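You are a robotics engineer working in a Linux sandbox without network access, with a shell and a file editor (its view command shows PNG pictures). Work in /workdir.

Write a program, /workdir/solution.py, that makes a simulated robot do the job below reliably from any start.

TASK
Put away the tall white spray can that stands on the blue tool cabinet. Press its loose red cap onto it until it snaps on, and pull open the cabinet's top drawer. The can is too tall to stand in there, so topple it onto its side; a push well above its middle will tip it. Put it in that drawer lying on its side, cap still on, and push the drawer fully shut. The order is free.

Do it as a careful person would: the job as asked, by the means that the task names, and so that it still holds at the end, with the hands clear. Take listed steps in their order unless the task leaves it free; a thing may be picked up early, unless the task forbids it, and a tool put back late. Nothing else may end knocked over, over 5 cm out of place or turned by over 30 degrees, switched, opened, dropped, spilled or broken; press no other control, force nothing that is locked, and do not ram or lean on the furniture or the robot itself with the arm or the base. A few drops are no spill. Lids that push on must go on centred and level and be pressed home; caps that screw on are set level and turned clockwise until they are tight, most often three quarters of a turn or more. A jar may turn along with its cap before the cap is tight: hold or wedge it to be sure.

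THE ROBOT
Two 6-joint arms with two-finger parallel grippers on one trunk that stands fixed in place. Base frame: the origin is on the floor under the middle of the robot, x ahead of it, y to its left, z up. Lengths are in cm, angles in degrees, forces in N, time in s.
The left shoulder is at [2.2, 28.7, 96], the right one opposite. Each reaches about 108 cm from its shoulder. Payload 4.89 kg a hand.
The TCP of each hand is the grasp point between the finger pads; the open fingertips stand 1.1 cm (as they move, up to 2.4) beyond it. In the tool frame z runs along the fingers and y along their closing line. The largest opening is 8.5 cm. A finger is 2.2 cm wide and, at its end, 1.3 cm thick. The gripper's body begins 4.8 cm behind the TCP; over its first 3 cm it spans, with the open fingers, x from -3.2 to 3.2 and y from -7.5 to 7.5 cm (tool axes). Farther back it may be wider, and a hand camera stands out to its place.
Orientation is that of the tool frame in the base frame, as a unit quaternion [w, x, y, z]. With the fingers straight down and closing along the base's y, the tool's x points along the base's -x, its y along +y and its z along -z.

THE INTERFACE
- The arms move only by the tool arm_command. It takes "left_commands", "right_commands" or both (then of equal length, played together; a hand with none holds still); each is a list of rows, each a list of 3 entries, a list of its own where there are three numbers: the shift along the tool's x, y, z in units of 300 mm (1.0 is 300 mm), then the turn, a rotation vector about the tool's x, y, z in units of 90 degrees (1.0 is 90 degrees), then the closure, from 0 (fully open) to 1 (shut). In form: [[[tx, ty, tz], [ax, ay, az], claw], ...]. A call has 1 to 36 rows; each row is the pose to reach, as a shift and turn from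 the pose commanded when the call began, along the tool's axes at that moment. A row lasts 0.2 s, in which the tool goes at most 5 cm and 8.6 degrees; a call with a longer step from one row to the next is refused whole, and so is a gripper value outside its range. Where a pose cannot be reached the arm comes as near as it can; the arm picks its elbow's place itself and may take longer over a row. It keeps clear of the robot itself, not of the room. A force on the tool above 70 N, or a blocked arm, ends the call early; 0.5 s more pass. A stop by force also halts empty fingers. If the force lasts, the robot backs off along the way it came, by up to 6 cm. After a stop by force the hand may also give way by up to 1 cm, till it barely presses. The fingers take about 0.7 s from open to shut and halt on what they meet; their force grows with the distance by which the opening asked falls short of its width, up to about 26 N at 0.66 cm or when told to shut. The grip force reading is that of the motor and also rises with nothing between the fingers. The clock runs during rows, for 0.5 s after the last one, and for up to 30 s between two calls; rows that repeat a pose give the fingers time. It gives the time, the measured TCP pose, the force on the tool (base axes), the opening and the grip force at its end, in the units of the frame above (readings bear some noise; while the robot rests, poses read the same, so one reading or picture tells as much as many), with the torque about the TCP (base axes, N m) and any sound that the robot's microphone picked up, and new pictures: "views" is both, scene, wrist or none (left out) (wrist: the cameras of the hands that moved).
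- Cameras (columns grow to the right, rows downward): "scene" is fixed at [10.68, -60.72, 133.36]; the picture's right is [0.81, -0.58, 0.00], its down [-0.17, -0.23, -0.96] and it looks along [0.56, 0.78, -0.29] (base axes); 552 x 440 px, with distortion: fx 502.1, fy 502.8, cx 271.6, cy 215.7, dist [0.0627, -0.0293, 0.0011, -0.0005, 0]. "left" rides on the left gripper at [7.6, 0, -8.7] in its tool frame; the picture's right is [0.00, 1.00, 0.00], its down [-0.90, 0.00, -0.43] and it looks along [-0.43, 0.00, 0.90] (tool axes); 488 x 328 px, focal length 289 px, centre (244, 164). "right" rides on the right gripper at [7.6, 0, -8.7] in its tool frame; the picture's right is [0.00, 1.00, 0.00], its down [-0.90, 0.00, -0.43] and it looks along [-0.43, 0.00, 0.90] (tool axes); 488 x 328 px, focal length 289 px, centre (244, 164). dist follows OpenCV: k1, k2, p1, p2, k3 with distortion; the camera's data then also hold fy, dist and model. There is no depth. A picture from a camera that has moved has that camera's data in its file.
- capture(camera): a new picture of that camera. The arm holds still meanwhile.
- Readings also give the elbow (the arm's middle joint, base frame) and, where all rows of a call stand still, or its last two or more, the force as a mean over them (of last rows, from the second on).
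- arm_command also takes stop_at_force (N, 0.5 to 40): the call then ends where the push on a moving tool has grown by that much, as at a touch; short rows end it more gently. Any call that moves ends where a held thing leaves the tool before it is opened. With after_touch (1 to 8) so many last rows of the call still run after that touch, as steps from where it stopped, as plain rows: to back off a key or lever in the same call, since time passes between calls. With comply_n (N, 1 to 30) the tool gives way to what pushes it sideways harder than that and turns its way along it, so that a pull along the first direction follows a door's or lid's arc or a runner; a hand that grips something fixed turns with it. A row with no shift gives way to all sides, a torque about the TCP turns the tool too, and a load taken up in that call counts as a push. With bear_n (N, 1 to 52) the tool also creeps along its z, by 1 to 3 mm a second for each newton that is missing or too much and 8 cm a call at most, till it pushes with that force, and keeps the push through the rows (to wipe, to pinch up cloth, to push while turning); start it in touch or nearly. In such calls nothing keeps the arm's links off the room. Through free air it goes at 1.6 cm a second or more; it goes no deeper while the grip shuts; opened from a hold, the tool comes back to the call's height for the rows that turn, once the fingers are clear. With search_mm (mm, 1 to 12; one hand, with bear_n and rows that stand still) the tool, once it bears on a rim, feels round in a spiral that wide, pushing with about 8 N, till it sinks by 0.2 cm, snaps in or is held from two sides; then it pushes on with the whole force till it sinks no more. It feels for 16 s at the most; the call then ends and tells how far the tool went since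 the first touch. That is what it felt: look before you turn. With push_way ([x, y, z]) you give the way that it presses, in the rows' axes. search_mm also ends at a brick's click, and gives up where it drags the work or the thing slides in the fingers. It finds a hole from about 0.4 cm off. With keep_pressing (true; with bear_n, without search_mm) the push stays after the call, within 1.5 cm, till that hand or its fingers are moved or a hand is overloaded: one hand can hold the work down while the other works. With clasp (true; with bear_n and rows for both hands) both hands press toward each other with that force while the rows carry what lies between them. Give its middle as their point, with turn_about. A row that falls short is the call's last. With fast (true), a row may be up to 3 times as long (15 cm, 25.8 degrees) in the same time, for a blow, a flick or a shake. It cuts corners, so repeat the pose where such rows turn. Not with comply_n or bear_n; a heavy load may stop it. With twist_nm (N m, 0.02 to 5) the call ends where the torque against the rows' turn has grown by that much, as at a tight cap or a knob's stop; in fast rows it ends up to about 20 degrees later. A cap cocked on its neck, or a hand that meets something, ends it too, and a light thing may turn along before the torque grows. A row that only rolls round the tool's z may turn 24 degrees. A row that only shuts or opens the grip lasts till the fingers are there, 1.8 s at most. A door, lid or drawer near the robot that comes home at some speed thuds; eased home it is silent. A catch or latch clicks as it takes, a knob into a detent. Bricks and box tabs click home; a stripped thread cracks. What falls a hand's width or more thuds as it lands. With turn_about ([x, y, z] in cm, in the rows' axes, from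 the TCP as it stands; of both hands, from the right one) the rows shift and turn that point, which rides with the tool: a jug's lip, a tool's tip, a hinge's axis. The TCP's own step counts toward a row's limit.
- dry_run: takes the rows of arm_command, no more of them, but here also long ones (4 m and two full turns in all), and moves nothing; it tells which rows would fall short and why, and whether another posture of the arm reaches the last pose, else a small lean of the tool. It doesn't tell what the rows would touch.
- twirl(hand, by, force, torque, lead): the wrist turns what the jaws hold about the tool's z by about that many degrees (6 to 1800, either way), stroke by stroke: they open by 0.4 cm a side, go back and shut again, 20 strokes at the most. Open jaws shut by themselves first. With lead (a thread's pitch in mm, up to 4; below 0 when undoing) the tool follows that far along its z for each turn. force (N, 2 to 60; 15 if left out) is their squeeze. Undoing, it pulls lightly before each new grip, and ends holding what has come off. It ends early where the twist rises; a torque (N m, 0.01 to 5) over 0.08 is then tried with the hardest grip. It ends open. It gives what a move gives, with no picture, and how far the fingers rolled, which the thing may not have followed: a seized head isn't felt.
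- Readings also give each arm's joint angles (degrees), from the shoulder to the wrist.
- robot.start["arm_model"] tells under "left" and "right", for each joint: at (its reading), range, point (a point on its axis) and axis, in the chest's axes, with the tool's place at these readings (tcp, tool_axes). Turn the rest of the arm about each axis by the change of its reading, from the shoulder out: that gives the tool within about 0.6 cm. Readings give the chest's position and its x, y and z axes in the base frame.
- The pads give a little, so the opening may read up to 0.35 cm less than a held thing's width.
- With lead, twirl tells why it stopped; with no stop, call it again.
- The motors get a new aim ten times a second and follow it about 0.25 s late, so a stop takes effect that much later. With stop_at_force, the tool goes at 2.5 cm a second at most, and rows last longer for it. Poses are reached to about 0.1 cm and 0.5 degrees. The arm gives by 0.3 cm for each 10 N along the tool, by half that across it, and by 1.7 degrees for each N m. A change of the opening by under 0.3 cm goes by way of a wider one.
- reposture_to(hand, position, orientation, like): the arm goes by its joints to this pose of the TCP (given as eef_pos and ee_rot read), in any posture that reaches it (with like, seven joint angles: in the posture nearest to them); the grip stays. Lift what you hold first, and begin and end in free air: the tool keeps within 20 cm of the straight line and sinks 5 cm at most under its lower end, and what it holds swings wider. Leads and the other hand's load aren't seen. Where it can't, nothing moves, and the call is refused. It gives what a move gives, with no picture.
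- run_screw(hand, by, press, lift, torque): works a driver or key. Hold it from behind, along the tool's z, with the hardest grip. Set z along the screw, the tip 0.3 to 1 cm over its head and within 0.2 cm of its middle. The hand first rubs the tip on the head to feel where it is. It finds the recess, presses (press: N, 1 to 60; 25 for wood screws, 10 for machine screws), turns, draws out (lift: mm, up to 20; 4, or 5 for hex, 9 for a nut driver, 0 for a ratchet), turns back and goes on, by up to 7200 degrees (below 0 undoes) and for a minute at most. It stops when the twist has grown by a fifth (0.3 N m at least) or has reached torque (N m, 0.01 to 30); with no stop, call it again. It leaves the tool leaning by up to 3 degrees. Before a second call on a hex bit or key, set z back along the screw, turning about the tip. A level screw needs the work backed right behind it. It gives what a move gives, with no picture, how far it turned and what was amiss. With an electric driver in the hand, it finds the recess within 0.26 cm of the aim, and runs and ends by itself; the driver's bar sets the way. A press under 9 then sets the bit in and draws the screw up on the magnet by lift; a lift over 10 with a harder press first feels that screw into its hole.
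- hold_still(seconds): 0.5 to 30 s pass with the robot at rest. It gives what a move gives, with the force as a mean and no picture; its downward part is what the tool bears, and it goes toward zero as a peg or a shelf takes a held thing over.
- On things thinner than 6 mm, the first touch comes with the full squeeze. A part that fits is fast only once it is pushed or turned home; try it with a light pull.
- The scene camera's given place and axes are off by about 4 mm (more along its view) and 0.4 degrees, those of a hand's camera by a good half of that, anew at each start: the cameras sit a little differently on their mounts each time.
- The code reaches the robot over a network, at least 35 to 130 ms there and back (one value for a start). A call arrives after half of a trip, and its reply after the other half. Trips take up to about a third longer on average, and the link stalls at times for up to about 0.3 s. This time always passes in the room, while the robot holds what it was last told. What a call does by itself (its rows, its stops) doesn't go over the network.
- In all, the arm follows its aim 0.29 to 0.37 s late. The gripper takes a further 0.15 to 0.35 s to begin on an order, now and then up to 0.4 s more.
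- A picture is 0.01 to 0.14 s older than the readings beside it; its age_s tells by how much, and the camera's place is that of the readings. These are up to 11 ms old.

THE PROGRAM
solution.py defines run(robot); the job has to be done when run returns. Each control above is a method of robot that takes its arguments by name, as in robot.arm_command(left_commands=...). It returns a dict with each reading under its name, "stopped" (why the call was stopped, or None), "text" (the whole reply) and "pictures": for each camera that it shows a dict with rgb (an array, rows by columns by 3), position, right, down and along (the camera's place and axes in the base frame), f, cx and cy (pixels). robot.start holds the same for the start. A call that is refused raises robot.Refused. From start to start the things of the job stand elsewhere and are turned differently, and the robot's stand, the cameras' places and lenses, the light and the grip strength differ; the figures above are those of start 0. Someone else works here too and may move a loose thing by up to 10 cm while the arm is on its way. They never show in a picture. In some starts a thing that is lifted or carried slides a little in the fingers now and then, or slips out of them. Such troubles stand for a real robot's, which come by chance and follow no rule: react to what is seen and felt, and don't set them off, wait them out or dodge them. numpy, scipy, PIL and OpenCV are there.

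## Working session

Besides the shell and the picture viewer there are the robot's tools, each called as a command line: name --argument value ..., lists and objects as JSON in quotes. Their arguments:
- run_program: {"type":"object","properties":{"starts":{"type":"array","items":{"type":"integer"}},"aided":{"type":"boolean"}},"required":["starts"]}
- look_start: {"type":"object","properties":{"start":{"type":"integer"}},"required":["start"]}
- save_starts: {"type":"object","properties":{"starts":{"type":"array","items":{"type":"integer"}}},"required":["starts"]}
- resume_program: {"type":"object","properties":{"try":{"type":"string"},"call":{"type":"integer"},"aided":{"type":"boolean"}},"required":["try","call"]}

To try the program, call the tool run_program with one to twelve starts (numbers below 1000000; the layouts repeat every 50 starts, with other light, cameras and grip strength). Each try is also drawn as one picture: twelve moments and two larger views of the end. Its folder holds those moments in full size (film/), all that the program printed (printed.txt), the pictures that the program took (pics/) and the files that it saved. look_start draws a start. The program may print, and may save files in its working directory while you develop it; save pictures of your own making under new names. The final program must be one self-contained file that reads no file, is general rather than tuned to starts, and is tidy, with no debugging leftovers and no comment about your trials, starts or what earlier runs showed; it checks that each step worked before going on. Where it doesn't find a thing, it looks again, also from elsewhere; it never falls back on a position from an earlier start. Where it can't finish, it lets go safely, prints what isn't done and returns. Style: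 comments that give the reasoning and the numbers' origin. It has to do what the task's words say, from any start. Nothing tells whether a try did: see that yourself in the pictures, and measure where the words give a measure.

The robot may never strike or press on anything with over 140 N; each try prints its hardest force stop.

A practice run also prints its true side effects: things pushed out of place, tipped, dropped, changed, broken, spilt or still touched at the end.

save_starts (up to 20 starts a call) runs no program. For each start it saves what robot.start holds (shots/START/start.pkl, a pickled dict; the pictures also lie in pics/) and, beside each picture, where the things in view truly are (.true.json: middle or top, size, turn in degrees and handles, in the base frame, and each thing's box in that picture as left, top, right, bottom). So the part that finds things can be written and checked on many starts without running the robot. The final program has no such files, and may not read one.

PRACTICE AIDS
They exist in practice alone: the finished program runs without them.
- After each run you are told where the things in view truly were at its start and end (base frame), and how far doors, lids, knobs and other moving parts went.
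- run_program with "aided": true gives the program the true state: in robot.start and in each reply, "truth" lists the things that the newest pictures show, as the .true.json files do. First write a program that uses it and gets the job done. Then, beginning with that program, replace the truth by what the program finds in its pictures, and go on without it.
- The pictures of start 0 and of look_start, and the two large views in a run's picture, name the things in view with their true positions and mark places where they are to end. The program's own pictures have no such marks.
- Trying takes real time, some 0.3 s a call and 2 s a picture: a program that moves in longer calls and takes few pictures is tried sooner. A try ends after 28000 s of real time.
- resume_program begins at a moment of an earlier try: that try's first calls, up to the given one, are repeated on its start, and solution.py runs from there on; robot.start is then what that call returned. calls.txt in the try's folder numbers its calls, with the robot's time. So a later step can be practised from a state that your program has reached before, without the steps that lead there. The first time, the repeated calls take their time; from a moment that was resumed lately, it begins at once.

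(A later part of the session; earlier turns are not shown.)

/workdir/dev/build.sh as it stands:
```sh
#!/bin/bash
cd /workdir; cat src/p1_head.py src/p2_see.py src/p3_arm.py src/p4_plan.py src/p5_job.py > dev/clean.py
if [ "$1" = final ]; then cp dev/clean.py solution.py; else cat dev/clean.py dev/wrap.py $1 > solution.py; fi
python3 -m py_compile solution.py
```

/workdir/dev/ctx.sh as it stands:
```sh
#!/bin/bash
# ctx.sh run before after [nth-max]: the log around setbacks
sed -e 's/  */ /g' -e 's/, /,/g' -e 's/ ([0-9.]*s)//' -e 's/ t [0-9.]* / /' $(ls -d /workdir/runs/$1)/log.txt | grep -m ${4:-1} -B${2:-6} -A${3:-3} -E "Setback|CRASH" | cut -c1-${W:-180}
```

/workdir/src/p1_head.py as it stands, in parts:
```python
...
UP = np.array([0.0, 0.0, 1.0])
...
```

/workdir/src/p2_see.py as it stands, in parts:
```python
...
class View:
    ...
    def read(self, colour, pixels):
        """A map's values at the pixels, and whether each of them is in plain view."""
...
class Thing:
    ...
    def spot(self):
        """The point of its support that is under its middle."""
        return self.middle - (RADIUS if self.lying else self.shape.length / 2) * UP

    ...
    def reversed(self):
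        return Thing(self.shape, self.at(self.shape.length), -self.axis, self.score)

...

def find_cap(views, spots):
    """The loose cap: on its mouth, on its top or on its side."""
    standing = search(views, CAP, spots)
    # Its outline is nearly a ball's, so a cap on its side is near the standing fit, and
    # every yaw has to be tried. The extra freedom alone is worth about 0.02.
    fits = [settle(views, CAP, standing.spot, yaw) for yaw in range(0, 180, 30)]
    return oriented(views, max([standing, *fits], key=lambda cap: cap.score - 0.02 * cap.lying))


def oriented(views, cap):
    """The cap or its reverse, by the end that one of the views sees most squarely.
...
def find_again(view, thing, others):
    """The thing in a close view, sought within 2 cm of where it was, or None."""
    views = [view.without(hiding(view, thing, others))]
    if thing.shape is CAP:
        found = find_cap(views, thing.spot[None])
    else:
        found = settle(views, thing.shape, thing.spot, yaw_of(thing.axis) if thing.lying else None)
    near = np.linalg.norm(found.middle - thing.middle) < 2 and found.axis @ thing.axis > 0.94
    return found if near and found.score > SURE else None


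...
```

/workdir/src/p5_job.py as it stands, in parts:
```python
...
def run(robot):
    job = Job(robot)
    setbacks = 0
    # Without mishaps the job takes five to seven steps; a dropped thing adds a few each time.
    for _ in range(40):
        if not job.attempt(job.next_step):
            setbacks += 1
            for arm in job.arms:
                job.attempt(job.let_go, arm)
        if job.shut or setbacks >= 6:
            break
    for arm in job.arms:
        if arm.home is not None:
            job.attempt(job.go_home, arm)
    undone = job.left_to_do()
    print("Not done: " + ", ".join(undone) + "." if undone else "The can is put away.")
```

```bash
cd /workdir; cat dev/wrap.py dev/vt.py dev/lg.sh dev/mont.py; ls runs/023_start5 runs/023_start5/pics | head -80
```

```text
# ======== development wrapper (not part of the final program) ========
import pickle, time, traceback, builtins
_LOG = open('log.txt', 'w')
def log(*a):
    builtins.print(*a, file=_LOG, flush=True)
def print(*a):
    log('>>>', *a)
    if str(a[0]).startswith(('Setback', 'Not done', 'CRASH')): builtins.print(*a)
def _tr(L):
    out = []
    for t in L.get('truth', []):
        if 'can' in t['name'] or t.get('size', [0])[0] == 6.6: out.append(f"{t['name'][-3:]}{t['centre']}t{t['tilt']}")
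        elif t['name'].startswith('top') and t['now']: out.append(f"dr{t['now']}")
    return ' '.join(out)
class _Rec:
    def __init__(s, r): s._r = r; s.n = 0; s.pics = []
    def __getattr__(s, k):
        f = getattr(s._r, k)
        if k in ('start', 'Refused'): return f
        def g(**kw):
            s.n += 1
            try: L = f(**kw)
            except s._r.Refused as e:
                log(s.n, k, 'REFUSED', e); raise
            h = kw.get('hand') or kw.get('camera') or ('left' if 'left_commands' in kw else 'right')
            if k == 'dry_run':
                if 'every row' not in L['text']: log(s.n, 'dry', L['text'][:150])
                return L
            if k == 'capture': log(s.n, 'capture', h, _tr(L)); return L
            extra = [l[:150] for l in L['text'].split('\n') if not l.startswith(('t:', 'left', 'right', 'chest', 'pictures')) and 'as much as was asked' not in l]
            log(s.n, k[:3], h[0], len(kw.get(h + '_commands', [])), 't', L['t'], L[h + '_eef_pos'], 'F', L[h + '_contact_force'], 'w', L[h + '_opening'], 'TOUCH' if L['stopped'] else '', kw.get('stop_at_force', ''), extra or '', _tr(L))
            return L
        return g
def _desc(t):
    if t is None: return 'None'
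    nm = [k for k in ('BARE', 'CAPPED', 'CAP', 'DISH', 'BOTTLE') if globals()[k] is t.shape][0]
    return f"{nm}{np.round(t.middle, 1).tolist()}" + ('' if t.axis[2] > 0.999 else f"ax{np.round(t.axis, 2).tolist()}") + f"s{t.score:.2f}"
def _hook(owner, name, fmt):
    f = owner[name] if isinstance(owner, dict) else getattr(owner, name)
    def g(*a, **k):
        t0 = time.process_time(); r = f(*a, **k); m = fmt(r, *a)
        if m: log('   ', name, m, f'({time.process_time() - t0:.1f}s)')
        return r
    if isinstance(owner, dict): owner[name] = g
    else: setattr(owner, name, g)
_hook(Job, 'recognise', lambda r, j, *a: f"{r} " + ' '.join(_desc(t) for t in j.plan.things))
_hook(globals(), 'find_can', lambda r, v, sp: len(v) == 1 and _desc(r))
_hook(globals(), 'find_cabinet', lambda r, *a: str(r))
_hook(globals(), 'find_again', lambda r, v, t, *a: _desc(t) + ' -> ' + _desc(r))
_hook(globals(), 'fit_held', lambda r, v, t, *a: _desc(t) + ' -> ' + _desc(r))
_hook(globals(), 'measure_drawer', lambda r, v, c: f'{r} vs {c.drawn:.2f}')
_hook(Planner, 'carry', lambda r, *a: 'None' if r is None else f"{r.score:.1f} {r.arm.hand} pick {np.round(r.pick[0], 1)} z{np.round(r.pick[1][:, 2], 2)} place {np.round(r.place[0], 1)} z{np.round(r.place[1][:, 2], 2)}")
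_hook(Planner, 'push', lambda r, p, can, foot: foot is can.foot and f"{r[0]:.1f} {r[1] and r[1].hand} {r[2]}")
_hook(Planner, 'viewpoint', lambda r, *a: 'None' if r[0] is None else '')
_hook(Planner, 'path', lambda r, p, arm, g: arm.load is not None and f'{len(r)} rows, top {max(x[0][2] for x in r):.1f}')
_PICS = []
_Vinit = View.__init__
def _vi(self, picture, tcp, tool, opening):
    _PICS.append((picture, tcp, tool, opening)); _Vinit(self, picture, tcp, tool, opening)
View.__init__ = _vi
_run = run
def run(robot):
    try: _run(_Rec(robot))
    except Exception:
        log(traceback.format_exc()); print('CRASH', traceback.format_exc()[-200:])
    pickle.dump(_PICS, open('views.pkl', 'wb'))
import sys, pickle, glob
sys.path.insert(0,'/workdir/dev')
from clean import *
import clean
def views_of(run):
    d = sorted(glob.glob(f'/workdir/runs/{run}*'),key=len)[0]
    P = pickle.load(open(d+'/views.pkl','rb'))
    V = []
    for p in P:
        v = View(*p); v.rgb = p[0]['rgb']; V.append(v)
    return V
def desc(t):
    if t is None: return 'None'
    nm = [k for k in ('BARE','CAPPED','CAP','DISH','BOTTLE') if getattr(clean,k) is t.shape][0]
    return f"{nm}{np.round(t.middle,1).tolist()}"+('' if t.axis[2]>0.999 else f"ax{np.round(t.axis,2).tolist()}")+f"s{t.score:.2f}"
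def draw(views, things, out='/workdir/dev/m1.png', maps=(), S=1.3, cols=2):
    ims=[]
    for v in views:
        im = cv2.resize(np.ascontiguousarray(v.rgb[...,::-1]),None,fx=S,fy=S,interpolation=cv2.INTER_CUBIC)
        for t,c in zip(things,[(0,255,0),(255,0,255),(0,255,255),(255,255,0),(255,128,0),(0,128,255)]*3):
            if t is None: continue
            h=cv2.convexHull(((v.pixels(t.hull())+0.5)*S-0.5).astype(np.float32))
            cv2.polylines(im,[np.rint(h*8).astype(np.int32)],True,c,1,cv2.LINE_AA,3)
        ims.append(im)
        if maps:
            m=np.dstack([v.maps['blue']+v.maps['pale'],v.maps['pale'],v.maps['red']+v.maps['pale']])*255*(0.4+0.6*v.clear[...,None])+40*(1-v.clear[...,None])*[0,1,0]
            ims.append(cv2.resize(np.clip(m,0,255).astype(np.uint8),None,fx=S,fy=S))
    while len(ims)%cols: ims.append(ims[0]*0)
    cv2.imwrite(out,np.vstack([np.hstack(ims[i:i+cols]) for i in range(0,len(ims),cols)]))
#!/bin/bash
# lg.sh run_glob [from] [to]
f=$(ls -d /workdir/runs/$1)/log.txt; sed -e 's/  */ /g' -e 's/, /,/g' $f | sed -n "${2:-1},${3:-\$}p" | cut -c1-${W:-170}
import sys,cv2,numpy as np
def mont(files,out,cols=4,scale=1.0,labels=None):
    ims=[cv2.imread(f) if isinstance(f,str) else f for f in files]
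    h=max(i.shape[0] for i in ims); w=max(i.shape[1] for i in ims)
    rows=(len(ims)+cols-1)//cols
    M=np.zeros((rows*h,cols*w,3),np.uint8)
    for k,i in enumerate(ims):
        i=i.copy()
        if labels: cv2.putText(i,str(labels[k]),(3,18),0,0.6,(0,255,255),2)
        M[k//cols*h:k//cols*h+i.shape[0],k%cols*w:k%cols*w+i.shape[1]]=i
    if scale!=1: M=cv2.resize(M,None,fx=scale,fy=scale,interpolation=cv2.INTER_AREA if scale<1 else cv2.INTER_CUBIC)
    cv2.imwrite(out,M)
if __name__=='__main__':
    mont(sys.argv[4:],sys.argv[1],int(sys.argv[2]),float(sys.argv[3]),labels=[f.split('/')[-1][:-4] for f in sys.argv[4:]])
runs/023_start5:
calls.txt
film
film.png
log.txt
pics
printed.txt
solution.py
views.pkl

runs/023_start5/pics:
000_left.json
000_left.png
000_right.json
000_right.png
000_scene.json
000_scene.png
006_right.json
006_right.png
007_left.json
007_left.png
031_right.json
031_right.png
034_right.json
034_right.png
035_left.json
035_left.png
040_right.json
040_right.png
053_right.json
053_right.png
054_left.json
054_left.png
060_right.json
060_right.png
069_right.json
069_right.png
077_right.json
077_right.png
088_right.json
088_right.png
089_left.json
089_left.png
093_left.json
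093_left.png
107_right.json
107_right.png
108_left.json
108_left.png
112_right.json
112_right.png
120_right.json
120_right.png
121_left.json
121_left.png
125_right.json
125_right.png
136_right.json
136_right.png
137_left.json
137_left.png
142_right.json
142_right.png
148_right.json
148_right.png
157_right.json
157_right.png
158_left.json
158_left.png
162_right.json
162_right.png
169_right.json
169_right.png
183_right.json
183_right.png
184_left.json
184_left.png
188_left.json
188_left.png
193_right.json
```

```bash
cd /workdir; dev/lg.sh 023_start5 50 215 | grep -v capture | cut -c1-150 | sed -n '8,45p;75,105p'; ls runs/023_start5/pics | tail -30 | tr '\n' ' '; python3 dev/mont.py dev/m1.png 2 1.3 runs/023_start5/pics/183_right.png runs/023_start5/pics/184_left.png runs/023_start5/pics/188_left.png runs/023_start5/pics/142_right.png
```

```text
56 arm r 1 t 97.0 [85.27,4.72,116.54] F [-0.6,-0.7,-0.1] w 6.47 can[85.3,4.2,104.1]t0 dr25.83 lid[85.3,4.7,116.0]t3
57 arm r 21 t 101.0 [85.3,4.68,112.28] F [-0.2,-0.1,0.0] w 6.47 TOUCH 4 can[85.3,4.5,104.1]t0 dr25.83 lid[85.3,4.6,111.8]t2
58 arm r 1 t 102.6 [85.32,4.74,112.28] F [0.2,0.4,0.5] w 8.51 can[85.3,4.5,104.1]t0 dr25.83 lid[85.3,4.5,111.4]t0
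59 arm r 4 t 104.1 [82.79,0.23,119.56] F [-1.0,0.6,-0.2] w 8.51 can[85.3,4.5,104.1]t0 dr25.83 lid[85.3,4.5,111.4]t0
61 arm r 1 t 105.3 [82.86,0.18,118.73] F [-0.5,0.2,-0.3] w 8.51 can[85.3,4.5,104.1]t0 dr25.83 lid[85.3,4.5,111.4]t0
 find_again CAPPED[85.3,4.6,104.8]s0.00 -> CAPPED[85.3,4.8,104.8]s0.77 (0.0s)
63 arm r 1 t 107.1 [82.86,0.18,118.73] F [0.3,0.1,0.3] w 0.01 can[85.3,4.5,104.1]t0 dr25.83 lid[85.3,4.5,111.4]t0
64 arm r 4 t 108.7 [85.05,4.48,118.09] F [0.1,0.1,-0.2] w 0.01 can[85.3,4.5,104.1]t0 dr25.83 lid[85.3,4.5,111.4]t0
65 arm r 14 t 112.1 [85.22,4.52,116.12] F [-0.4,1.7,3.3] w 0.01 TOUCH 22 ['heard: snap'] can[85.3,4.4,104.1]t0 dr25.83 lid[85.3,4.4,111.3]t0
66 arm r 3 t 113.5 [84.99,4.46,120.19] F [-0.9,0.0,0.3] w 0.01 can[85.3,4.4,104.1]t0 dr25.83 lid[85.3,4.4,111.3]t0
>>> The cap is snapped on.
68 arm r 16 t 117.7 [38.22,-30.03,137.74] F [-0.7,0.8,0.8] w 8.54 can[85.3,4.4,104.1]t0 dr25.83
70 arm r 1 t 118.8 [37.91,-29.92,136.93] F [1.2,0.4,-0.4] w 8.54 can[85.3,4.4,104.1]t0 dr25.83
 recognise True CAPPED[85.7,4.5,104.8]s0.60 DISH[82.1,-22.9,98.1]s0.80 BOTTLE[82.0,18.3,107.3]s0.79 (1.5s)
 push -inf None None (0.1s)
 carry 0.1 left pick [ 85.7 4.5 111.4] z[ 0.37 -0.21 -0.91] place [ 77.3 -6. 111.4] z[ 0.37 -0.21 -0.91] (0.2s)
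74 arm l 15 t 126.3 [82.49,6.61,119.5] F [-0.5,0.2,0.7] w 8.5 can[85.3,4.4,104.1]t0 dr25.83 lid[85.3,4.4,111.3]t0
 find_again CAPPED[85.7,4.5,104.8]s0.60 -> CAPPED[85.3,4.6,104.8]s0.74 (0.0s)
76 arm l 2 t 127.5 [82.08,6.79,119.5] F [0.0,-0.3,0.0] w 8.5 can[85.3,4.4,104.1]t0 dr25.83 lid[85.3,4.4,111.3]t0
77 arm l 9 t 131.9 [85.48,4.87,111.12] F [0.0,0.6,-0.3] w 8.5 6 can[85.3,4.4,104.1]t0 dr25.83 lid[85.3,4.4,111.3]t0
78 arm l 1 t 134.1 [85.4,4.82,111.22] F [-0.5,-0.6,1.6] w 6.56 can[85.5,4.7,104.1]t0 dr25.83 lid[85.5,4.8,111.3]t0
79 arm l 2 t 135.3 [85.47,4.91,113.62] F [-0.1,0.4,-3.5] w 6.56 can[85.5,4.8,106.5]t1 dr25.83 lid[85.6,4.9,113.7]t1
 path 4 rows,top 113.9 (0.6s)
81 arm l 4 t 137.5 [77.13,-6.28,113.96] F [-0.7,-1.1,-2.9] w 6.56 can[77.2,-6.4,106.9]t1 dr25.83 lid[77.3,-6.3,114.1]t1
82 arm l 12 t 140.0 [77.22,-6.14,111.25] F [0.4,0.0,-2.1] w 6.56 TOUCH 4 can[77.2,-6.3,104.1]t1 dr25.83 lid[77.3,-6.2,111.3]t1
83 arm l 1 t 141.4 [77.23,-6.13,111.25] F [-0.1,0.0,0.2] w 8.47 can[77.1,-6.4,104.1]t0 dr25.83 lid[77.1,-6.4,111.3]t0
84 arm l 4 t 142.9 [73.91,-4.19,119.37] F [0.1,-0.6,0.7] w 8.47 can[77.1,-6.4,104.1]t0 dr25.83 lid[77.1,-6.4,111.3]t0
>>> The can is moved to a place with more room.
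86 arm l 14 t 146.7 [37.92,30.11,136.72] F [-0.7,1.2,1.0] w 8.47 can[77.1,-6.4,104.1]t0 dr25.83
 recognise True CAPPED[77.3,-6.3,104.8]s0.73 DISH[81.9,-22.9,98.1]s0.81 BOTTLE[81.9,18.3,107.3]s0.76 (1.6s)
 push 2.6 right [0.8660254 0.5 0. ] (0.1s)
90 arm r 11 t 151.6 [71.31,-9.61,118.82] F [0.6,-1.0,0.2] w 8.54 can[77.1,-6.4,104.1]t0 dr25.83 lid[77.1,-6.4,111.3]t0
 find_again CAPPED[77.3,-6.3,104.8]s0.73 -> CAPPED[77.2,-6.2,104.8]s0.77 (0.0s)
92 arm r 4 t 153.3 [71.34,-9.5,118.8] F [0.2,-1.1,0.3] w 2.46 can[77.1,-6.4,104.1]t0 dr25.83 lid[77.1,-6.4,111.3]t0
93 arm r 6 t 156.4 [71.16,-9.45,112.66] F [-0.1,-0.8,-0.3] w 2.46 5 can[77.1,-6.4,104.1]t0 dr25.83 lid[77.1,-6.4,111.3]t0
94 arm r 22 t 161.6 [80.61,-4.34,113.08] F [0.8,0.0,-0.1] w 2.46 8 ['heard: thud'] can[84.2,-2.1,99.3]t90 dr25.83 lid[90.3,1.7,99.3]t90
95 arm r 1 t 162.6 [80.63,-4.36,116.11] F [-0.2,-0.7,0.6] w 2.46 can[84.2,-2.1,99.3]t90 dr25.83 lid[90.3,1.7,99.3]t90
>>> The can is pushed over.
129 arm r 13 t 217.3 [37.75,-29.87,137.04] F [0.1,-0.2,-0.3] w 8.5 can[43.0,9.0,88.5]t90 dr25.83
 recognise False CAP[66.2,12.6,98.3]ax[-0.0,-0.0,-1.0]s0.91 DISH[82.0,-22.9,98.1]s0.83 BOTTLE[82.0,18.3,107.3]s0.77 (2.3s)
133 arm r 8 t 222.4 [44.99,-2.8,123.91] F [0.5,0.5,0.3] w 8.5 can[43.0,9.0,88.5]t90 dr25.83 lid[65.9,12.5,98.3]t180
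134 arm r 1 t 223.4 [45.66,-2.85,124.05] F [-0.4,-0.6,-0.2] w 8.5 can[43.0,9.0,88.5]t90 dr25.83 lid[65.9,12.5,98.3]t180
137 arm r 8 t 226.0 [38.27,-30.1,137.08] F [-0.2,-0.5,-0.3] w 8.5 can[43.0,9.0,88.5]t90 dr25.83
 find_can BARE[43.0,9.0,88.5]ax[0.04,1.0,0.0]s0.83 (0.6s)
 recognise True BARE[43.0,9.0,88.5]ax[0.04,1.0,0.0]s0.83 CAP[66.2,12.6,98.3]ax[-0.0,-0.0,-1.0]s0.91 DISH[82.0,-22.9,98.1]s0.83 BOTTLE[82.0,18.3,107.3]
 carry 1.7 right pick [43.2 12.5 89. ] z[-0.02 -0.57 -0.82] place [ 70. -7.5 107.5] z[ 0.44 0.69 -0.57] (0.3s)
139 arm r 16 t 233.4 [44.11,17.8,96.35] F [0.0,-0.4,0.2] w 8.5 can[43.0,9.0,88.5]t90 dr25.83 lid[65.9,12.5,98.3]t180
140 arm r 1 t 234.3 [43.42,17.55,96.45] F [-0.4,0.7,0.2] w 8.5 can[43.0,9.0,88.5]t90 dr25.83 lid[65.9,12.5,98.3]t180
 find_again BARE[43.0,9.0,88.5]ax[0.04,1.0,0.0]s0.83 -> BARE[42.7,8.4,88.5]ax[0.06,1.0,0.0]s0.63 (0.0s)
142 arm r 2 t 235.6 [43.2,16.93,96.45] F [-0.4,-0.1,-0.6] w 8.5 can[43.0,9.0,88.5]t90 dr25.83 lid[65.9,12.5,98.3]t180
143 arm r 9 t 240.0 [42.99,11.71,89.04] F [0.7,-0.5,0.0] w 8.5 6 can[43.0,9.0,88.5]t90 dr25.83 lid[65.9,12.5,98.3]t180
144 arm r 1 t 242.2 [43.0,11.72,89.07] F [0.1,0.3,-0.5] w 6.59 can[42.9,9.0,88.5]t90 dr25.83 lid[65.9,12.5,98.3]t180
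145 arm r 2 t 243.4 [43.03,11.73,91.4] F [-0.4,-0.5,-3.1] w 6.59 can[42.9,9.0,90.8]t89 dr25.83 lid[65.9,12.5,98.3]t180
 path 25 rows,top 115.0 (0.5s)
147 arm r 25 t 249.7 [70.04,-7.73,110.1] F [-0.3,0.5,-3.0] w 6.57 can[70.3,-7.3,107.3]t2 dr25.83 lid[65.9,12.5,98.3]t180
148 arm r 12 t 252.3 [70.22,-7.53,106.97] F [0.2,0.9,-3.0] w 6.53 TOUCH 4 can[70.5,-7.1,104.2]t2 dr25.83 lid[65.9,12.5,98.3]t180
149 arm r 1 t 253.6 [70.3,-7.47,106.97] F [0.0,0.9,0.0] w 8.5 can[70.7,-6.8,104.1]t0 dr25.83 lid[65.9,12.5,98.3]t180
150 arm r 4 t 255.2 [66.34,-13.88,111.99] F [0.4,-0.4,-0.2] w 8.5 can[70.7,-6.8,104.1]t0 dr25.83 lid[65.9,12.5,98.3]t180
>>> The can is turned a quarter towards upright.
152 arm r 11 t 258.3 [37.69,-29.93,137.11] F [-0.2,-0.3,0.9] w 8.5 can[70.7,-6.8,104.1]t0 dr25.83
 recognise True BARE[70.8,-6.7,104.1]s0.79 CAP[66.2,12.6,98.3]ax[-0.0,-0.0,-1.0]s0.88 DISH[81.8,-22.9,98.1]s0.83 BOTTLE[82.0,18.3,107.3]s0.80 (2.5s)
 carry 2.5 left pick [65.8 12.7 98.6] z[ 0.79 -0.21 -0.57] place [67.1 13.6 99.8] z[ 0.15 0.55 -0.82] (0.9s)
156 arm l 15 t 265.8 [58.34,14.73,103.47] F [-0.2,0.2,-0.4] w 8.47 can[70.7,-6.8,104.1]t0 dr25.83 lid[65.9,12.5,98.3]t180
157 arm l 1 t 266.8 [58.73,14.57,103.72] F [-0.4,-0.3,0.5] w 8.47 can[70.7,-6.8,104.1]t0 dr25.83 lid[65.9,12.5,98.3]t180
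 find_again CAP[66.2,12.6,98.3]ax[-0.0,-0.0,-1.0]s0.88 -> None (0.3s)
>>> Setback: a thing is not as it was seen
159 arm l 3 t 268.5 [54.97,15.54,106.73] F [-0.2,-0.3,-0.2] w 8.47 can[70.7,-6.8,104.1]t0 dr25.83 lid[65.9,12.5,98.3]t180
161 arm l 11 t 271.6 [38.81,29.71,137.13] F [-1.2,0.3,0.8] w 8.47 can[70.7,-6.8,104.1]t0 dr25.83
 recognise True BARE[70.8,-6.8,104.1]s0.72 CAP[66.2,12.6,98.3]ax[-0.0,-0.0,-1.0]s0.90 DISH[81.9,-22.9,98.1]s0.70 BOTTLE[82.0,18.3,107.3]s0.70 (3.3s)
158_left.json 158_left.png 162_right.json 162_right.png 169_right.json 169_right.png 183_right.json 183_right.png 184_left.json 184_left.png 188_left.json 188_left.png 193_right.json 193_right.png 194_left.json 194_left.png 198_left.json 198_left.png 203_right.json 203_right.png 204_left.json 204_left.png 207_left.json 207_left.png 212_right.json 212_right.png 213_left.json 213_left.png 216_left.json 216_left.png 
```

View /workdir/dev/m1.png

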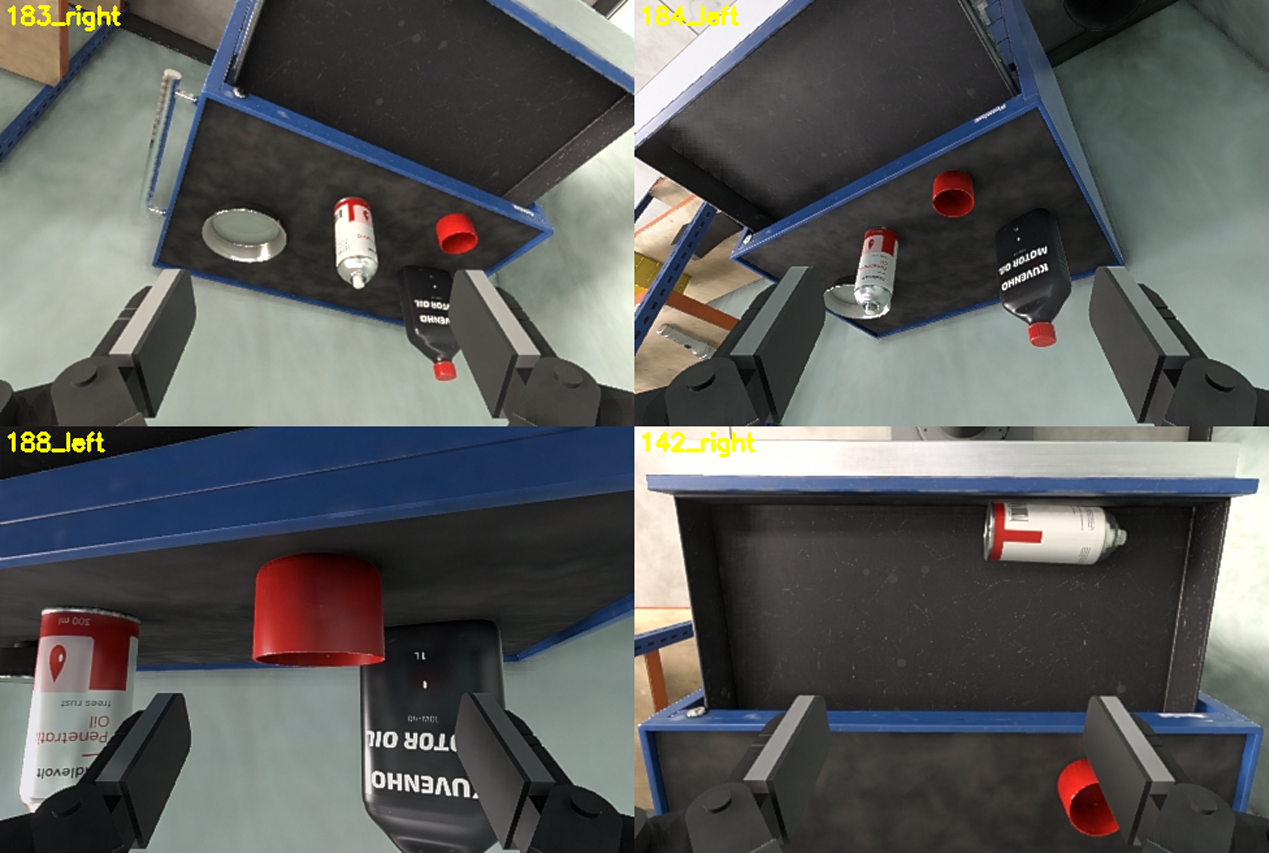

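```bash
cd /workdir; python3 - <<'E'
import re
p='src/p2_see.py'; s=open(p).read()
s=s.replace('''def find_cap(views, spots):
    """The loose cap: on its mouth, on its top or on its side."""
''','''def find_cap(views, spots, axis=UP):
    """The loose cap: on its mouth, on its top or on its side.

    Where no view shows an end of it, it is taken to point the way of the given axis.
    """
''')
s=s.replace('''    return oriented(views, max([standing, *fits], key=lambda cap: cap.score - 0.02 * cap.lying))
''','''    cap = max([standing, *fits], key=lambda fit: fit.score - 0.02 * fit.lying)
    return oriented(views, cap if cap.axis @ axis >= 0 else cap.reversed())
''')
s=s.replace("found = find_cap(views, thing.spot[None])","found = find_cap(views, thing.spot[None], thing.axis)")
open(p,'w').write(s)
p='src/p5_job.py'; s=open(p).read()
s=s.replace("setbacks >= 6","setbacks >= 10")
open(p,'w').write(s)
E
dev/build.sh; grep -n "" runs/023_start5/calls.txt | sed -n '180,190p' | cut -c1-120; cat dev/x1.py | head -40; dev/ctx.sh 023_start26 5 12 | cut -c1-150
```

```text
180:180 299.6 s capture
181:181 304.1 s dry_run
182:182 307.8 s arm_command
183:183 307.9 s capture
184:184 309.5 s arm_command
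185:185 309.7 s dry_run
186:186 312.7 s arm_command

def run(robot):
    P = builtins.print
    n = int(open('/tmp/ctr').read()); open('/tmp/ctr', 'w').write(str(n + 1))
    arm = Arm(robot, 'left'); arm.width = 0.0
    p, R = arm.pose
    x, z, pitch, yaw = ((44, 101, 0, 0), (44, 101, 15, 0), (44, 101, -15, 0), (52.8, 101, 0, 0), (52.8, 101, 0, 35), (52.8, 101, 0, -35), (62, 105, -15, 0))[n]
    T = turn(UP, yaw) @ R @ turn([0, 1, 0], pitch)
    arm.move([(np.array([p[0], p[1], 106]), R), (np.array([x, -4, 106.]), T), (np.array([x, -4, z + (2 if abs(pitch) and x > 50 else 0)]), T)])
    arm.jaws(8.5); t = arm.reading['text']
    arm.move([(np.array([42, -4, 120.]), R)]); t += '\n' + arm.reading['text']
    P(x, z, pitch, yaw, [l for l in t.split('\n') if l.startswith('heard')], _tr(robot.capture(camera='left')))
86 arm r 9 [66.29,1.18,98.89] F [-0.4,-0.7,0.0] w 8.51 6 can[66.1,1.1,99.3]t90 dr25.82 lid[71.1,-4.1,99.3]t90
87 arm r 1 [66.28,1.18,98.92] F [-0.2,0.7,0.3] w 6.51 can[66.3,1.2,99.3]t90 dr25.82 lid[71.3,-4.0,99.3]t90
88 arm r 2 [66.1,1.26,101.42] F [-0.6,0.1,-3.4] w 6.51 can[66.1,1.3,101.8]t90 dr25.82 lid[71.1,-3.9,101.8]t90
 path 12 rows,top 101.8
90 arm r 12 [41.2,2.84,91.27] F [-1.4,1.1,-0.7] w 0.0 TOUCH ['heard: thud','stopped in row 12 (right hand): the held thing left the tool; the commande
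>>> Setback: the load has slipped out of the fingers
91 arm r 3 [41.34,2.84,96.31] F [0.2,0.8,-0.8] w 0.0 can[33.0,4.1,88.5]t90 dr25.82 lid[32.9,-3.1,88.5]t90
93 arm r 13 [38.22,-30.24,136.97] F [-0.9,0.4,-0.1] w 8.52 can[33.0,4.1,88.5]t90 dr25.82
94 capture right can[33.0,4.1,88.5]t90 dr25.82
95 capture left can[33.0,4.1,88.5]t90 dr25.82
 recognise False DISH[70.2,-25.2,98.1]s0.55 BOTTLE[70.0,16.2,107.3]s0.82
97 arm r 9 [40.54,2.27,124.19] F [0.4,0.4,-1.0] w 8.52 can[33.0,4.1,88.5]t90 dr25.82 lid[32.9,-3.1,88.5]t90
98 arm r 1 [40.68,1.75,124.01] F [0.3,-0.3,0.0] w 8.52 can[33.0,4.1,88.5]t90 dr25.82 lid[32.9,-3.1,88.5]t90
99 capture right can[33.0,4.1,88.5]t90 dr25.82 lid[32.9,-3.1,88.5]t90
101 arm r 9 [38.4,-30.32,136.81] F [-0.2,-0.5,1.0] w 8.52 can[33.0,4.1,88.5]t90 dr25.82
 find_can CAPPED[32.7,3.2,88.5]ax[-0.02,-1.0,0.0]s0.87
 recognise True CAPPED[32.7,3.2,88.5]ax[-0.02,-1.0,0.0]s0.87 DISH[70.2,-25.2,98.1]s0.55 BOTTLE[70.0,16.2,107.3]s0.82
103 arm r 11 [19.74,-10.26,101.4] F [-0.6,-0.2,-0.7] w 0.01 can[33.0,4.1,88.5]t90 dr25.82 lid[32.9,-3.1,88.5]t90
```

```bash
cd /workdir; cat > dev/x2.py <<'E'

_fc = find_cabinet
def find_cabinet(views):
    c = _fc(views)
    if c: c.drawn = 25.83
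    return c
E
dev/build.sh dev/x2.py; sed -n '150,154p' runs/023_start5/calls.txt
```

```text
150 255.2 s arm_command
151 255.4 s dry_run
152 258.3 s arm_command
153 258.4 s capture
154 258.5 s capture
```

resume_program --try "023_start5" --call 152 --aided true

```text
start 5: the program ran to its end; ended at 478 s after 128 calls; force stops 5, the hardest at 70 N; side effects: none; picture: runs/024_start5/film.png
truly, at the start (base frame, cm): penetrating oil can middle [85.3, 4.2, 104.1], turned 110.0 degrees; top tool cabinet drawer middle [71.5, -3.0, 87.2], slid to 0.0 (shut 0.0, open 37.5)
truly, at the end (base frame, cm): penetrating oil can middle [73.9, -3.7, 88.5], turned 176.0 degrees; top tool cabinet drawer middle [71.5, -3.0, 87.2], slid to -0.0 (shut 0.0, open 37.5)
truly, parts that move: top tool cabinet drawer slides from 0 (shut) to 375 (open) mm: 0 at the start, 0 to 280.6 on the way, -0 at the end; second tool cabinet drawer slides from 0 (shut) to 375 (open) mm: 0 at the start, 0 to 0 on the way, 0 at the end; third tool cabinet drawer slides from 0 (shut) to 375 (open) mm: 0 at the start, 0 to 0 on the way, 0 at the end; fourth tool cabinet drawer slides from 0 (shut) to 375 (open) mm: 0 at the start, 0 to 0 on the way, 0 at the end
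```

```bash
cd /workdir; dev/lg.sh 024_start5 | grep -v -E "capture|path" | sed -e 's/ dr25.83//' -e 's/ t [0-9.]* / /' -e 's/ ([0-9.]*s)//' -e 's/DISH.*//' | cut -c1-175 | head -100
```

```text
2 arm r 17 [45.78,-15.85,136.07] F [-0.3,0.5,-0.1] w 8.52 ['stops so far: 5,the hardest at 70 N'] can[86.2,2.3,104.1]t0 dr27.01
4 arm l 5 [45.98,16.21,135.83] F [-0.1,-0.2,-0.4] w 8.5 ['stops so far: 5,the hardest at 70 N'] can[86.2,2.3,104.1]t0 dr27.01
 find_cabinet Cabinet(origin=array([59.30812795,-2.87571788,0. ]),yaw=0.06767728530822174,drawn=0.0)
 recognise True BARE[86.6,2.3,104.1]s0.69 CAP[71.2,-7.5,98.3]ax[-0.0,-0.0,-1.0]s0.92 
8 arm r 5 [37.82,-29.78,137.15] F [-0.2,-0.4,-1.1] w 8.52 ['stops so far: 5,the hardest at 70 N'] can[86.2,2.3,104.1]t0 dr27.01
10 arm l 5 [37.95,30.08,136.91] F [-0.7,-0.5,0.2] w 8.5 ['stops so far: 5,the hardest at 70 N'] can[86.2,2.3,104.1]t0 dr27.01
 recognise True BARE[86.7,2.5,104.1]s0.66 CAP[71.2,-7.4,98.3]ax[-0.0,-0.0,-1.0]s0.89 
 carry 2.8 left pick [70.9 -7.3 98.8] z[ 0.5 -0.29 -0.82] place [ 67.3 -12.6 99.6] z[-0. -0.82 -0.57]
14 arm l 14 [66.2,-4.63,106.38] F [0.2,-0.3,0.2] w 8.5 ['stops so far: 5,the hardest at 70 N'] can[86.2,2.3,104.1]t0 dr27.01 lid[71.0,-7.5,98.3]t180
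 find_again CAP[71.2,-7.4,98.3]ax[-0.0,-0.0,-1.0]s0.89 -> CAP[71.1,-7.4,98.3]ax[-0.0,-0.0,-1.0]s0.98
16 arm l 2 [66.23,-4.65,106.26] F [0.3,0.2,-0.1] w 8.5 ['stops so far: 5,the hardest at 70 N'] can[86.2,2.3,104.1]t0 dr27.01 lid[71.0,-7.5,98.3]t180
17 arm l 10 [70.97,-7.22,98.85] F [0.3,-0.6,0.0] w 8.5 6 ['stops so far: 5,the hardest at 70 N'] can[86.2,2.3,104.1]t0 dr27.01 lid[71.0,-7.5,98.3]t180
18 arm l 1 [70.96,-7.22,98.86] F [-0.1,-0.5,0.6] w 6.59 ['stops so far: 5,the hardest at 70 N'] can[86.2,2.3,104.1]t0 dr27.01 lid[71.1,-7.3,98.3]t180
19 arm l 2 [70.95,-7.23,101.24] F [0.4,0.1,-0.7] w 6.59 ['stops so far: 5,the hardest at 70 N'] can[86.2,2.3,104.1]t0 dr27.01 lid[71.1,-7.3,100.6]t180
21 arm l 25 [67.31,-12.58,102.06] F [-0.1,-0.6,0.6] w 6.59 ['stops so far: 5,the hardest at 70 N'] can[86.2,2.3,104.1]t0 dr27.01 lid[67.3,-13.2,101.9]t90
22 arm l 12 [67.26,-12.47,99.5] F [0.2,0.2,1.4] w 6.59 TOUCH 4 ['stops so far: 5,the hardest at 70 N'] can[86.2,2.3,104.1]t0 dr27.01 lid[67.3,-13.1,99.3]t90
23 arm l 1 [67.26,-12.47,99.49] F [0.0,-0.7,-1.0] w 8.53 ['stops so far: 5,the hardest at 70 N'] can[86.2,2.3,104.1]t0 dr27.01 lid[66.3,-13.1,99.3]t90
24 arm l 4 [67.36,-5.32,104.64] F [0.3,0.4,-0.4] w 8.53 ['stops so far: 5,the hardest at 70 N'] can[86.2,2.3,104.1]t0 dr27.01 lid[66.3,-13.1,99.3]t90
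>>> The cap is turned a quarter towards upright.
26 arm l 26 [38.35,30.0,137.24] F [-0.5,0.5,0.0] w 8.53 ['stops so far: 5,the hardest at 70 N'] can[86.2,2.3,104.1]t0 dr27.01
 recognise True BARE[86.6,2.5,104.1]s0.66 CAP[66.4,-12.5,99.3]ax[0.01,-1.0,-0.0]s0.85 
 carry 1.9 right pick [ 66.4 -12.9 99.7] z[-0.01 0.71 -0.71] place [ 67.3 -12.6 98.7] z[ 0.01 -0.71 -0.71]
30 arm r 11 [66.55,-18.95,106.2] F [0.9,0.0,-0.3] w 8.52 ['stops so far: 5,the hardest at 70 N'] can[86.2,2.3,104.1]t0 dr27.01 lid[66.3,-13.1,99.3]t90
 find_again CAP[66.4,-12.5,99.3]ax[0.01,-1.0,-0.0]s0.85 -> CAP[66.2,-12.7,99.3]ax[0.05,-1.0,-0.0]s0.84
32 arm r 2 [66.54,-19.21,106.2] F [-0.2,-0.3,-0.3] w 8.52 ['stops so far: 5,the hardest at 70 N'] can[86.2,2.3,104.1]t0 dr27.01 lid[66.3,-13.1,99.3]t90
33 arm r 9 [66.22,-12.92,100.11] F [0.0,0.1,0.4] w 8.52 6 ['stops so far: 5,the hardest at 70 N'] can[86.2,2.3,104.1]t0 dr27.01 lid[66.3,-13.1,99.3]t90
34 arm r 1 [66.22,-12.91,100.11] F [0.4,-0.3,-0.9] w 6.53 ['stops so far: 5,the hardest at 70 N'] can[86.2,2.3,104.1]t0 dr27.01 lid[66.2,-13.1,99.3]t90
35 arm r 2 [66.28,-12.96,102.61] F [0.1,-0.3,0.3] w 6.53 ['stops so far: 5,the hardest at 70 N'] can[86.2,2.3,104.1]t0 dr27.01 lid[66.3,-13.1,101.8]t90
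37 arm r 18 [67.46,-12.72,101.18] F [-0.1,-0.3,-0.6] w 6.53 ['stops so far: 5,the hardest at 70 N'] can[86.2,2.3,104.1]t0 dr27.01 lid[67.5,-13.6,101.3]t1
38 arm r 12 [67.44,-12.73,98.16] F [-0.4,-0.1,1.3] w 6.53 TOUCH 4 ['stops so far: 5,the hardest at 70 N'] can[86.2,2.3,104.1]t0 dr27.01 lid[67.4,-13.6,98.3]t1
39 arm r 1 [67.44,-12.73,98.16] F [0.3,0.2,0.3] w 8.53 ['stops so far: 5,the hardest at 70 N'] can[86.2,2.3,104.1]t0 dr27.01 lid[67.4,-13.6,98.3]t0
40 arm r 4 [67.38,-6.15,104.48] F [-0.5,-0.1,0.0] w 8.53 ['stops so far: 5,the hardest at 70 N'] can[86.2,2.3,104.1]t0 dr27.01 lid[67.4,-13.6,98.3]t0
>>> The cap is turned a quarter towards upright.
42 arm r 13 [38.02,-30.07,137.19] F [-0.4,0.6,-0.6] w 8.53 ['stops so far: 5,the hardest at 70 N'] can[86.2,2.3,104.1]t0 dr27.01
 recognise True BARE[86.6,2.5,104.1]s0.67 CAP[67.5,-13.5,98.3]s0.91 
 carry 3.1 left pick [ 67.5 -13.5 99. ] z[ 0.37 -0.21 -0.91] place [ 86.6 2.5 112. ] z[ 0.37 -0.21 -0.91]
46 arm l 15 [64.07,-11.53,107.06] F [0.8,-0.5,0.3] w 8.53 ['stops so far: 5,the hardest at 70 N'] can[86.2,2.3,104.1]t0 dr27.01 lid[67.4,-13.6,98.3]t0
 find_again CAP[67.5,-13.5,98.3]s0.91 -> CAP[67.3,-13.3,98.3]s0.98
48 arm l 2 [63.89,-11.41,107.07] F [0.3,0.0,0.6] w 8.53 ['stops so far: 5,the hardest at 70 N'] can[86.2,2.3,104.1]t0 dr27.01 lid[67.4,-13.6,98.3]t0
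49 arm l 9 [67.32,-13.07,98.92] F [-0.8,0.0,-0.1] w 8.53 6 ['stops so far: 5,the hardest at 70 N'] can[86.2,2.3,104.1]t0 dr27.01 lid[67.4,-13.6,98.3]t0
50 arm l 1 [67.31,-13.06,98.92] F [0.4,-0.2,-0.7] w 6.59 ['stops so far: 5,the hardest at 70 N'] can[86.2,2.3,104.1]t0 dr27.01 lid[67.6,-13.2,98.3]t0
51 arm l 2 [67.18,-13.08,101.37] F [0.5,0.1,0.6] w 6.59 ['stops so far: 5,the hardest at 70 N'] can[86.2,2.3,104.1]t0 dr27.01 lid[67.5,-13.3,100.7]t0
53 arm l 12 [86.4,2.38,116.5] F [0.2,1.1,-0.5] w 6.59 ['stops so far: 5,the hardest at 70 N'] can[86.2,2.3,104.1]t0 dr27.01 lid[86.7,2.2,115.9]t0
 fit_held CAP[86.5,2.3,115.9]s0.00 -> CAP[86.3,2.5,116.3]s0.75
 find_again BARE[86.6,2.5,104.1]s0.67 -> BARE[86.2,2.5,104.1]s0.82
55 arm l 1 [86.14,2.32,116.08] F [0.1,0.7,0.3] w 6.59 ['stops so far: 5,the hardest at 70 N'] can[86.2,2.3,104.1]t0 dr27.01 lid[86.5,2.1,115.5]t0
56 arm l 21 [86.28,2.55,112.03] F [0.2,0.7,0.2] w 6.59 TOUCH 4 ['stops so far: 5,the hardest at 70 N'] can[86.6,2.4,104.1]t0 dr27.01 lid[86.6,2.4,111.4]t0
57 arm l 1 [86.28,2.55,112.03] F [0.0,-0.7,0.5] w 8.54 ['stops so far: 5,the hardest at 70 N'] can[86.6,2.4,104.1]t0 dr27.01 lid[86.6,2.4,111.4]t0
58 arm l 4 [82.92,4.39,120.1] F [0.3,-0.1,-0.7] w 8.54 ['stops so far: 5,the hardest at 70 N'] can[86.6,2.4,104.1]t0 dr27.01 lid[86.6,2.4,111.4]t0
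60 arm l 1 [82.97,4.46,119.47] F [-0.6,-0.4,0.2] w 8.54 ['stops so far: 5,the hardest at 70 N'] can[86.6,2.4,104.1]t0 dr27.01 lid[86.6,2.4,111.4]t0
 find_again CAPPED[86.2,2.5,104.8]s0.00 -> CAPPED[86.6,2.6,104.8]s0.77
62 arm l 1 [82.97,4.46,119.47] F [0.1,-0.4,0.6] w 0.0 ['stops so far: 5,the hardest at 70 N'] can[86.6,2.4,104.1]t0 dr27.01 lid[86.6,2.4,111.4]t0
63 arm l 3 [86.59,2.6,118.17] F [-0.3,-0.3,-0.2] w 0.0 ['stops so far: 5,the hardest at 70 N'] can[86.6,2.4,104.1]t0 dr27.01 lid[86.6,2.4,111.4]t0
64 arm l 14 [86.58,2.63,116.17] F [-0.6,-0.3,2.4] w 0.0 TOUCH 22 ['heard: snap','stops so far: 5,the hardest at 70 N'] can[86.6,2.4,104.1]t0 dr27.01 lid[86.6,2.4,
65 arm l 3 [86.65,2.76,120.21] F [0.3,-0.3,0.5] w 0.0 ['stops so far: 5,the hardest at 70 N'] can[86.6,2.4,104.1]t0 dr27.01 lid[86.6,2.4,111.3]t0
>>> The cap is snapped on.
67 arm l 15 [38.14,30.23,137.49] F [-0.2,0.5,0.1] w 8.52 ['stops so far: 5,the hardest at 70 N'] can[86.6,2.4,104.1]t0 dr27.01
 recognise True CAPPED[86.9,2.5,104.8]s0.61 
 push -inf None None
 carry 0.1 left pick [ 86.9 2.5 111.4] z[ 0.37 -0.21 -0.91] place [ 77.3 -6.1 111.4] z[ 0.37 -0.21 -0.91]
71 arm l 16 [83.81,4.51,119.42] F [-0.4,-0.3,-1.2] w 8.52 ['stops so far: 5,the hardest at 70 N'] can[86.6,2.4,104.1]t0 dr27.01 lid[86.6,2.4,111.3]t0
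 find_again CAPPED[86.9,2.5,104.8]s0.61 -> CAPPED[86.6,2.6,104.8]s0.75
73 arm l 2 [83.52,4.62,119.31] F [-0.5,0.8,0.7] w 8.52 ['stops so far: 5,the hardest at 70 N'] can[86.6,2.4,104.1]t0 dr27.01 lid[86.6,2.4,111.3]t0
74 arm l 9 [86.82,2.66,111.12] F [0.1,-1.1,0.4] w 8.52 6 ['stops so far: 5,the hardest at 70 N'] can[86.6,2.4,104.1]t0 dr27.01 lid[86.6,2.4,111.3]t0
75 arm l 1 [86.8,2.65,111.17] F [-0.3,0.4,-0.3] w 6.58 ['stops so far: 5,the hardest at 70 N'] can[86.8,2.7,104.1]t0 dr27.01 lid[86.8,2.7,111.3]t0
76 arm l 2 [86.6,2.64,113.64] F [-0.4,-0.1,-2.7] w 6.58 ['stops so far: 5,the hardest at 70 N'] can[86.6,2.6,106.5]t0 dr27.01 lid[86.6,2.6,113.8]t0
78 arm l 4 [77.34,-5.96,113.91] F [1.1,1.0,4.8] w 6.58 ['stops so far: 5,the hardest at 70 N'] can[78.6,-5.7,104.4]t6 dr27.01 lid[78.1,-6.2,111.5]t6
79 arm l 12 [77.4,-6.04,113.92] F [0.2,0.7,-1.8] w 6.58 TOUCH 4 ['stops so far: 5,the hardest at 70 N'] can[78.6,-5.8,104.4]t6 dr27.01 lid[78.1,-6.3,111.5]t6
80 arm l 1 [77.45,-6.0,113.92] F [1.2,0.0,0.0] w 8.5 ['stops so far: 5,the hardest at 70 N'] can[78.9,-5.4,104.2]t1 dr27.01 lid[78.8,-5.5,111.4]t1
81 arm l 4 [74.12,-4.08,122.22] F [0.2,-0.6,0.0] w 8.5 ['stops so far: 5,the hardest at 70 N'] can[78.9,-5.2,104.1]t0 dr27.01 lid[78.9,-5.2,111.3]t0
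>>> The can is moved to a place with more room.
83 arm l 13 [38.1,29.9,137.24] F [-0.1,0.5,0.2] w 8.5 ['stops so far: 5,the hardest at 70 N'] can[78.9,-5.2,104.1]t0 dr27.01
 recognise True CAPPED[79.2,-5.1,104.8]s0.73 
 push 2.4 right [0.76604444 0.64278761 0. ]
87 arm r 11 [74.5,-9.32,119.1] F [0.1,1.1,-0.1] w 8.53 ['stops so far: 5,the hardest at 70 N'] can[78.9,-5.2,104.1]t0 dr27.01 lid[78.9,-5.2,111.3]t0
88 arm r 1 [74.0,-9.67,119.18] F [-0.5,-0.6,-0.2] w 8.53 ['stops so far: 5,the hardest at 70 N'] can[78.9,-5.2,104.1]t0 dr27.01 lid[78.9,-5.2,111.3]t0
 find_again CAPPED[79.2,-5.1,104.8]s0.73 -> CAPPED[79.0,-5.0,104.8]s0.85
90 arm r 4 [73.68,-9.51,119.24] F [-0.7,1.0,-0.3] w 2.5 ['stops so far: 5,the hardest at 70 N'] can[78.9,-5.2,104.1]t0 dr27.01 lid[78.9,-5.2,111.3]t0
91 arm r 6 [73.59,-9.65,113.35] F [0.2,-0.6,-0.6] w 2.5 5 ['stops so far: 5,the hardest at 70 N'] can[78.9,-5.2,104.1]t0 dr27.01 lid[78.9,-5.2,111.3]t0
92 arm r 22 [81.79,-2.64,113.1] F [0.5,0.3,0.2] w 2.5 8 ['heard: thud','stops so far: 5,the hardest at 70 N'] can[85.2,0.1,99.3]t90 dr27.01 lid[90.6,4.8,99.3]t90
93 arm r 1 [81.64,-2.66,115.87] F [0.1,0.5,0.5] w 2.5 ['stops so far: 5,the hardest at 70 N'] can[85.2,0.1,99.3]t90 dr27.01 lid[90.6,4.8,99.3]t90
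>>> The can is pushed over.
95 arm r 14 [37.91,-29.96,136.73] F [-0.2,0.2,-0.3] w 8.54 ['stops so far: 5,the hardest at 70 N'] can[85.2,0.1,99.3]t90 dr27.01
 recognise True CAPPED[85.7,0.6,99.3]ax[0.76,0.65,0.0]s0.75 
 carry 1.6 right pick [85. -0. 99.] z[ 0.13 0.11 -0.98] place [46.3 -3.9 88.2] z[ 0.01 0.17 -0.98]
99 arm r 16 [83.41,-0.79,108.0] F [0.5,0.5,-0.2] w 8.54 ['stops so far: 5,the hardest at 70 N'] can[85.2,0.1,99.3]t90 dr27.01 lid[90.6,4.8,99.3]t90
100 arm r 1 [83.88,-1.17,107.74] F [0.7,0.0,0.1] w 8.54 ['stops so far: 5,the hardest at 70 N'] can[85.2,0.1,99.3]t90 dr27.01 lid[90.6,4.8,99.3]t90
 find_again CAPPED[85.7,0.6,99.3]ax[0.76,0.65,0.0]s0.75 -> CAPPED[85.8,0.7,99.3]ax[0.76,0.65,0.0]s0.86
102 arm r 2 [84.02,-1.12,107.76] F [-0.2,-0.4,-0.6] w 8.54 ['stops so far: 5,the hardest at 70 N'] can[85.2,0.1,99.3]t90 dr27.01 lid[90.6,4.8,99.3]t90
103 arm r 10 [85.44,-0.13,98.82] F [0.2,0.4,-0.6] w 8.54 6 ['stops so far: 5,the hardest at 70 N'] can[85.2,0.1,99.3]t90 dr27.01 lid[90.6,4.8,99.3]t90
104 arm r 1 [85.44,-0.12,98.82] F [-0.5,-0.1,0.8] w 6.49 ['stops so far: 5,the hardest at 70 N'] can[85.4,-0.1,99.3]t90 dr27.01 lid[90.9,4.6,99.3]t90
105 arm r 2 [85.41,-0.05,101.25] F [-0.4,-0.4,-1.7] w 6.49 ['stops so far: 5,the hardest at 70 N'] can[85.4,-0.1,101.7]t90 dr27.01 lid[90.9,4.6,101.7]t90
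107 arm r 17 [46.1,-3.71,91.16] F [-0.4,0.0,2.2] w 6.26 ['stops so far: 5,the hardest at 70 N'] can[46.1,-3.5,88.5]t90 dr27.01 lid[46.6,3.7,88.5]t90
108 arm r 1 [46.29,-3.77,91.14] F [-3.4,1.7,13.4] w 6.26 ['stops so far: 5,the hardest at 70 N'] can[46.3,-3.6,88.5]t90 dr27.01 lid[46.8,3.6,88.5]t90
109 arm r 12 [46.36,-3.83,91.15] F [0.3,0.9,1.4] w 6.26 TOUCH 4 ['stops so far: 5,the hardest at 70 N'] can[46.4,-3.6,88.5]t90 dr26.98 lid[46.9,3.5,88.5]t90
110 arm r 1 [46.46,-3.91,91.15] F [0.4,0.2,0.4] w 8.47 ['stops so far: 5,the hardest at 70 N'] can[46.4,-3.7,88.5]t90 dr26.98 lid[46.9,3.5,88.5]t90
111 arm r 4 [46.37,-5.73,100.0] F [-0.7,0.0,0.2] w 8.47 ['stops so far: 5,the hardest at 70 N'] can[46.4,-3.7,88.5]t90 dr26.98 lid[46.9,3.5,88.5]t90
113 arm r 12 [45.61,-2.82,123.67] F [-0.5,0.3,-0.2] w 8.47 ['stops so far: 5,the hardest at 70 N'] can[46.4,-3.7,88.5]t90 dr26.98 lid[46.9,3.5,88.5]t90
 measure_drawer 26.700000000000024 vs 25.83
 find_can CAPPED[46.3,-2.9,88.5]ax[0.07,1.0,0.0]s0.92
```

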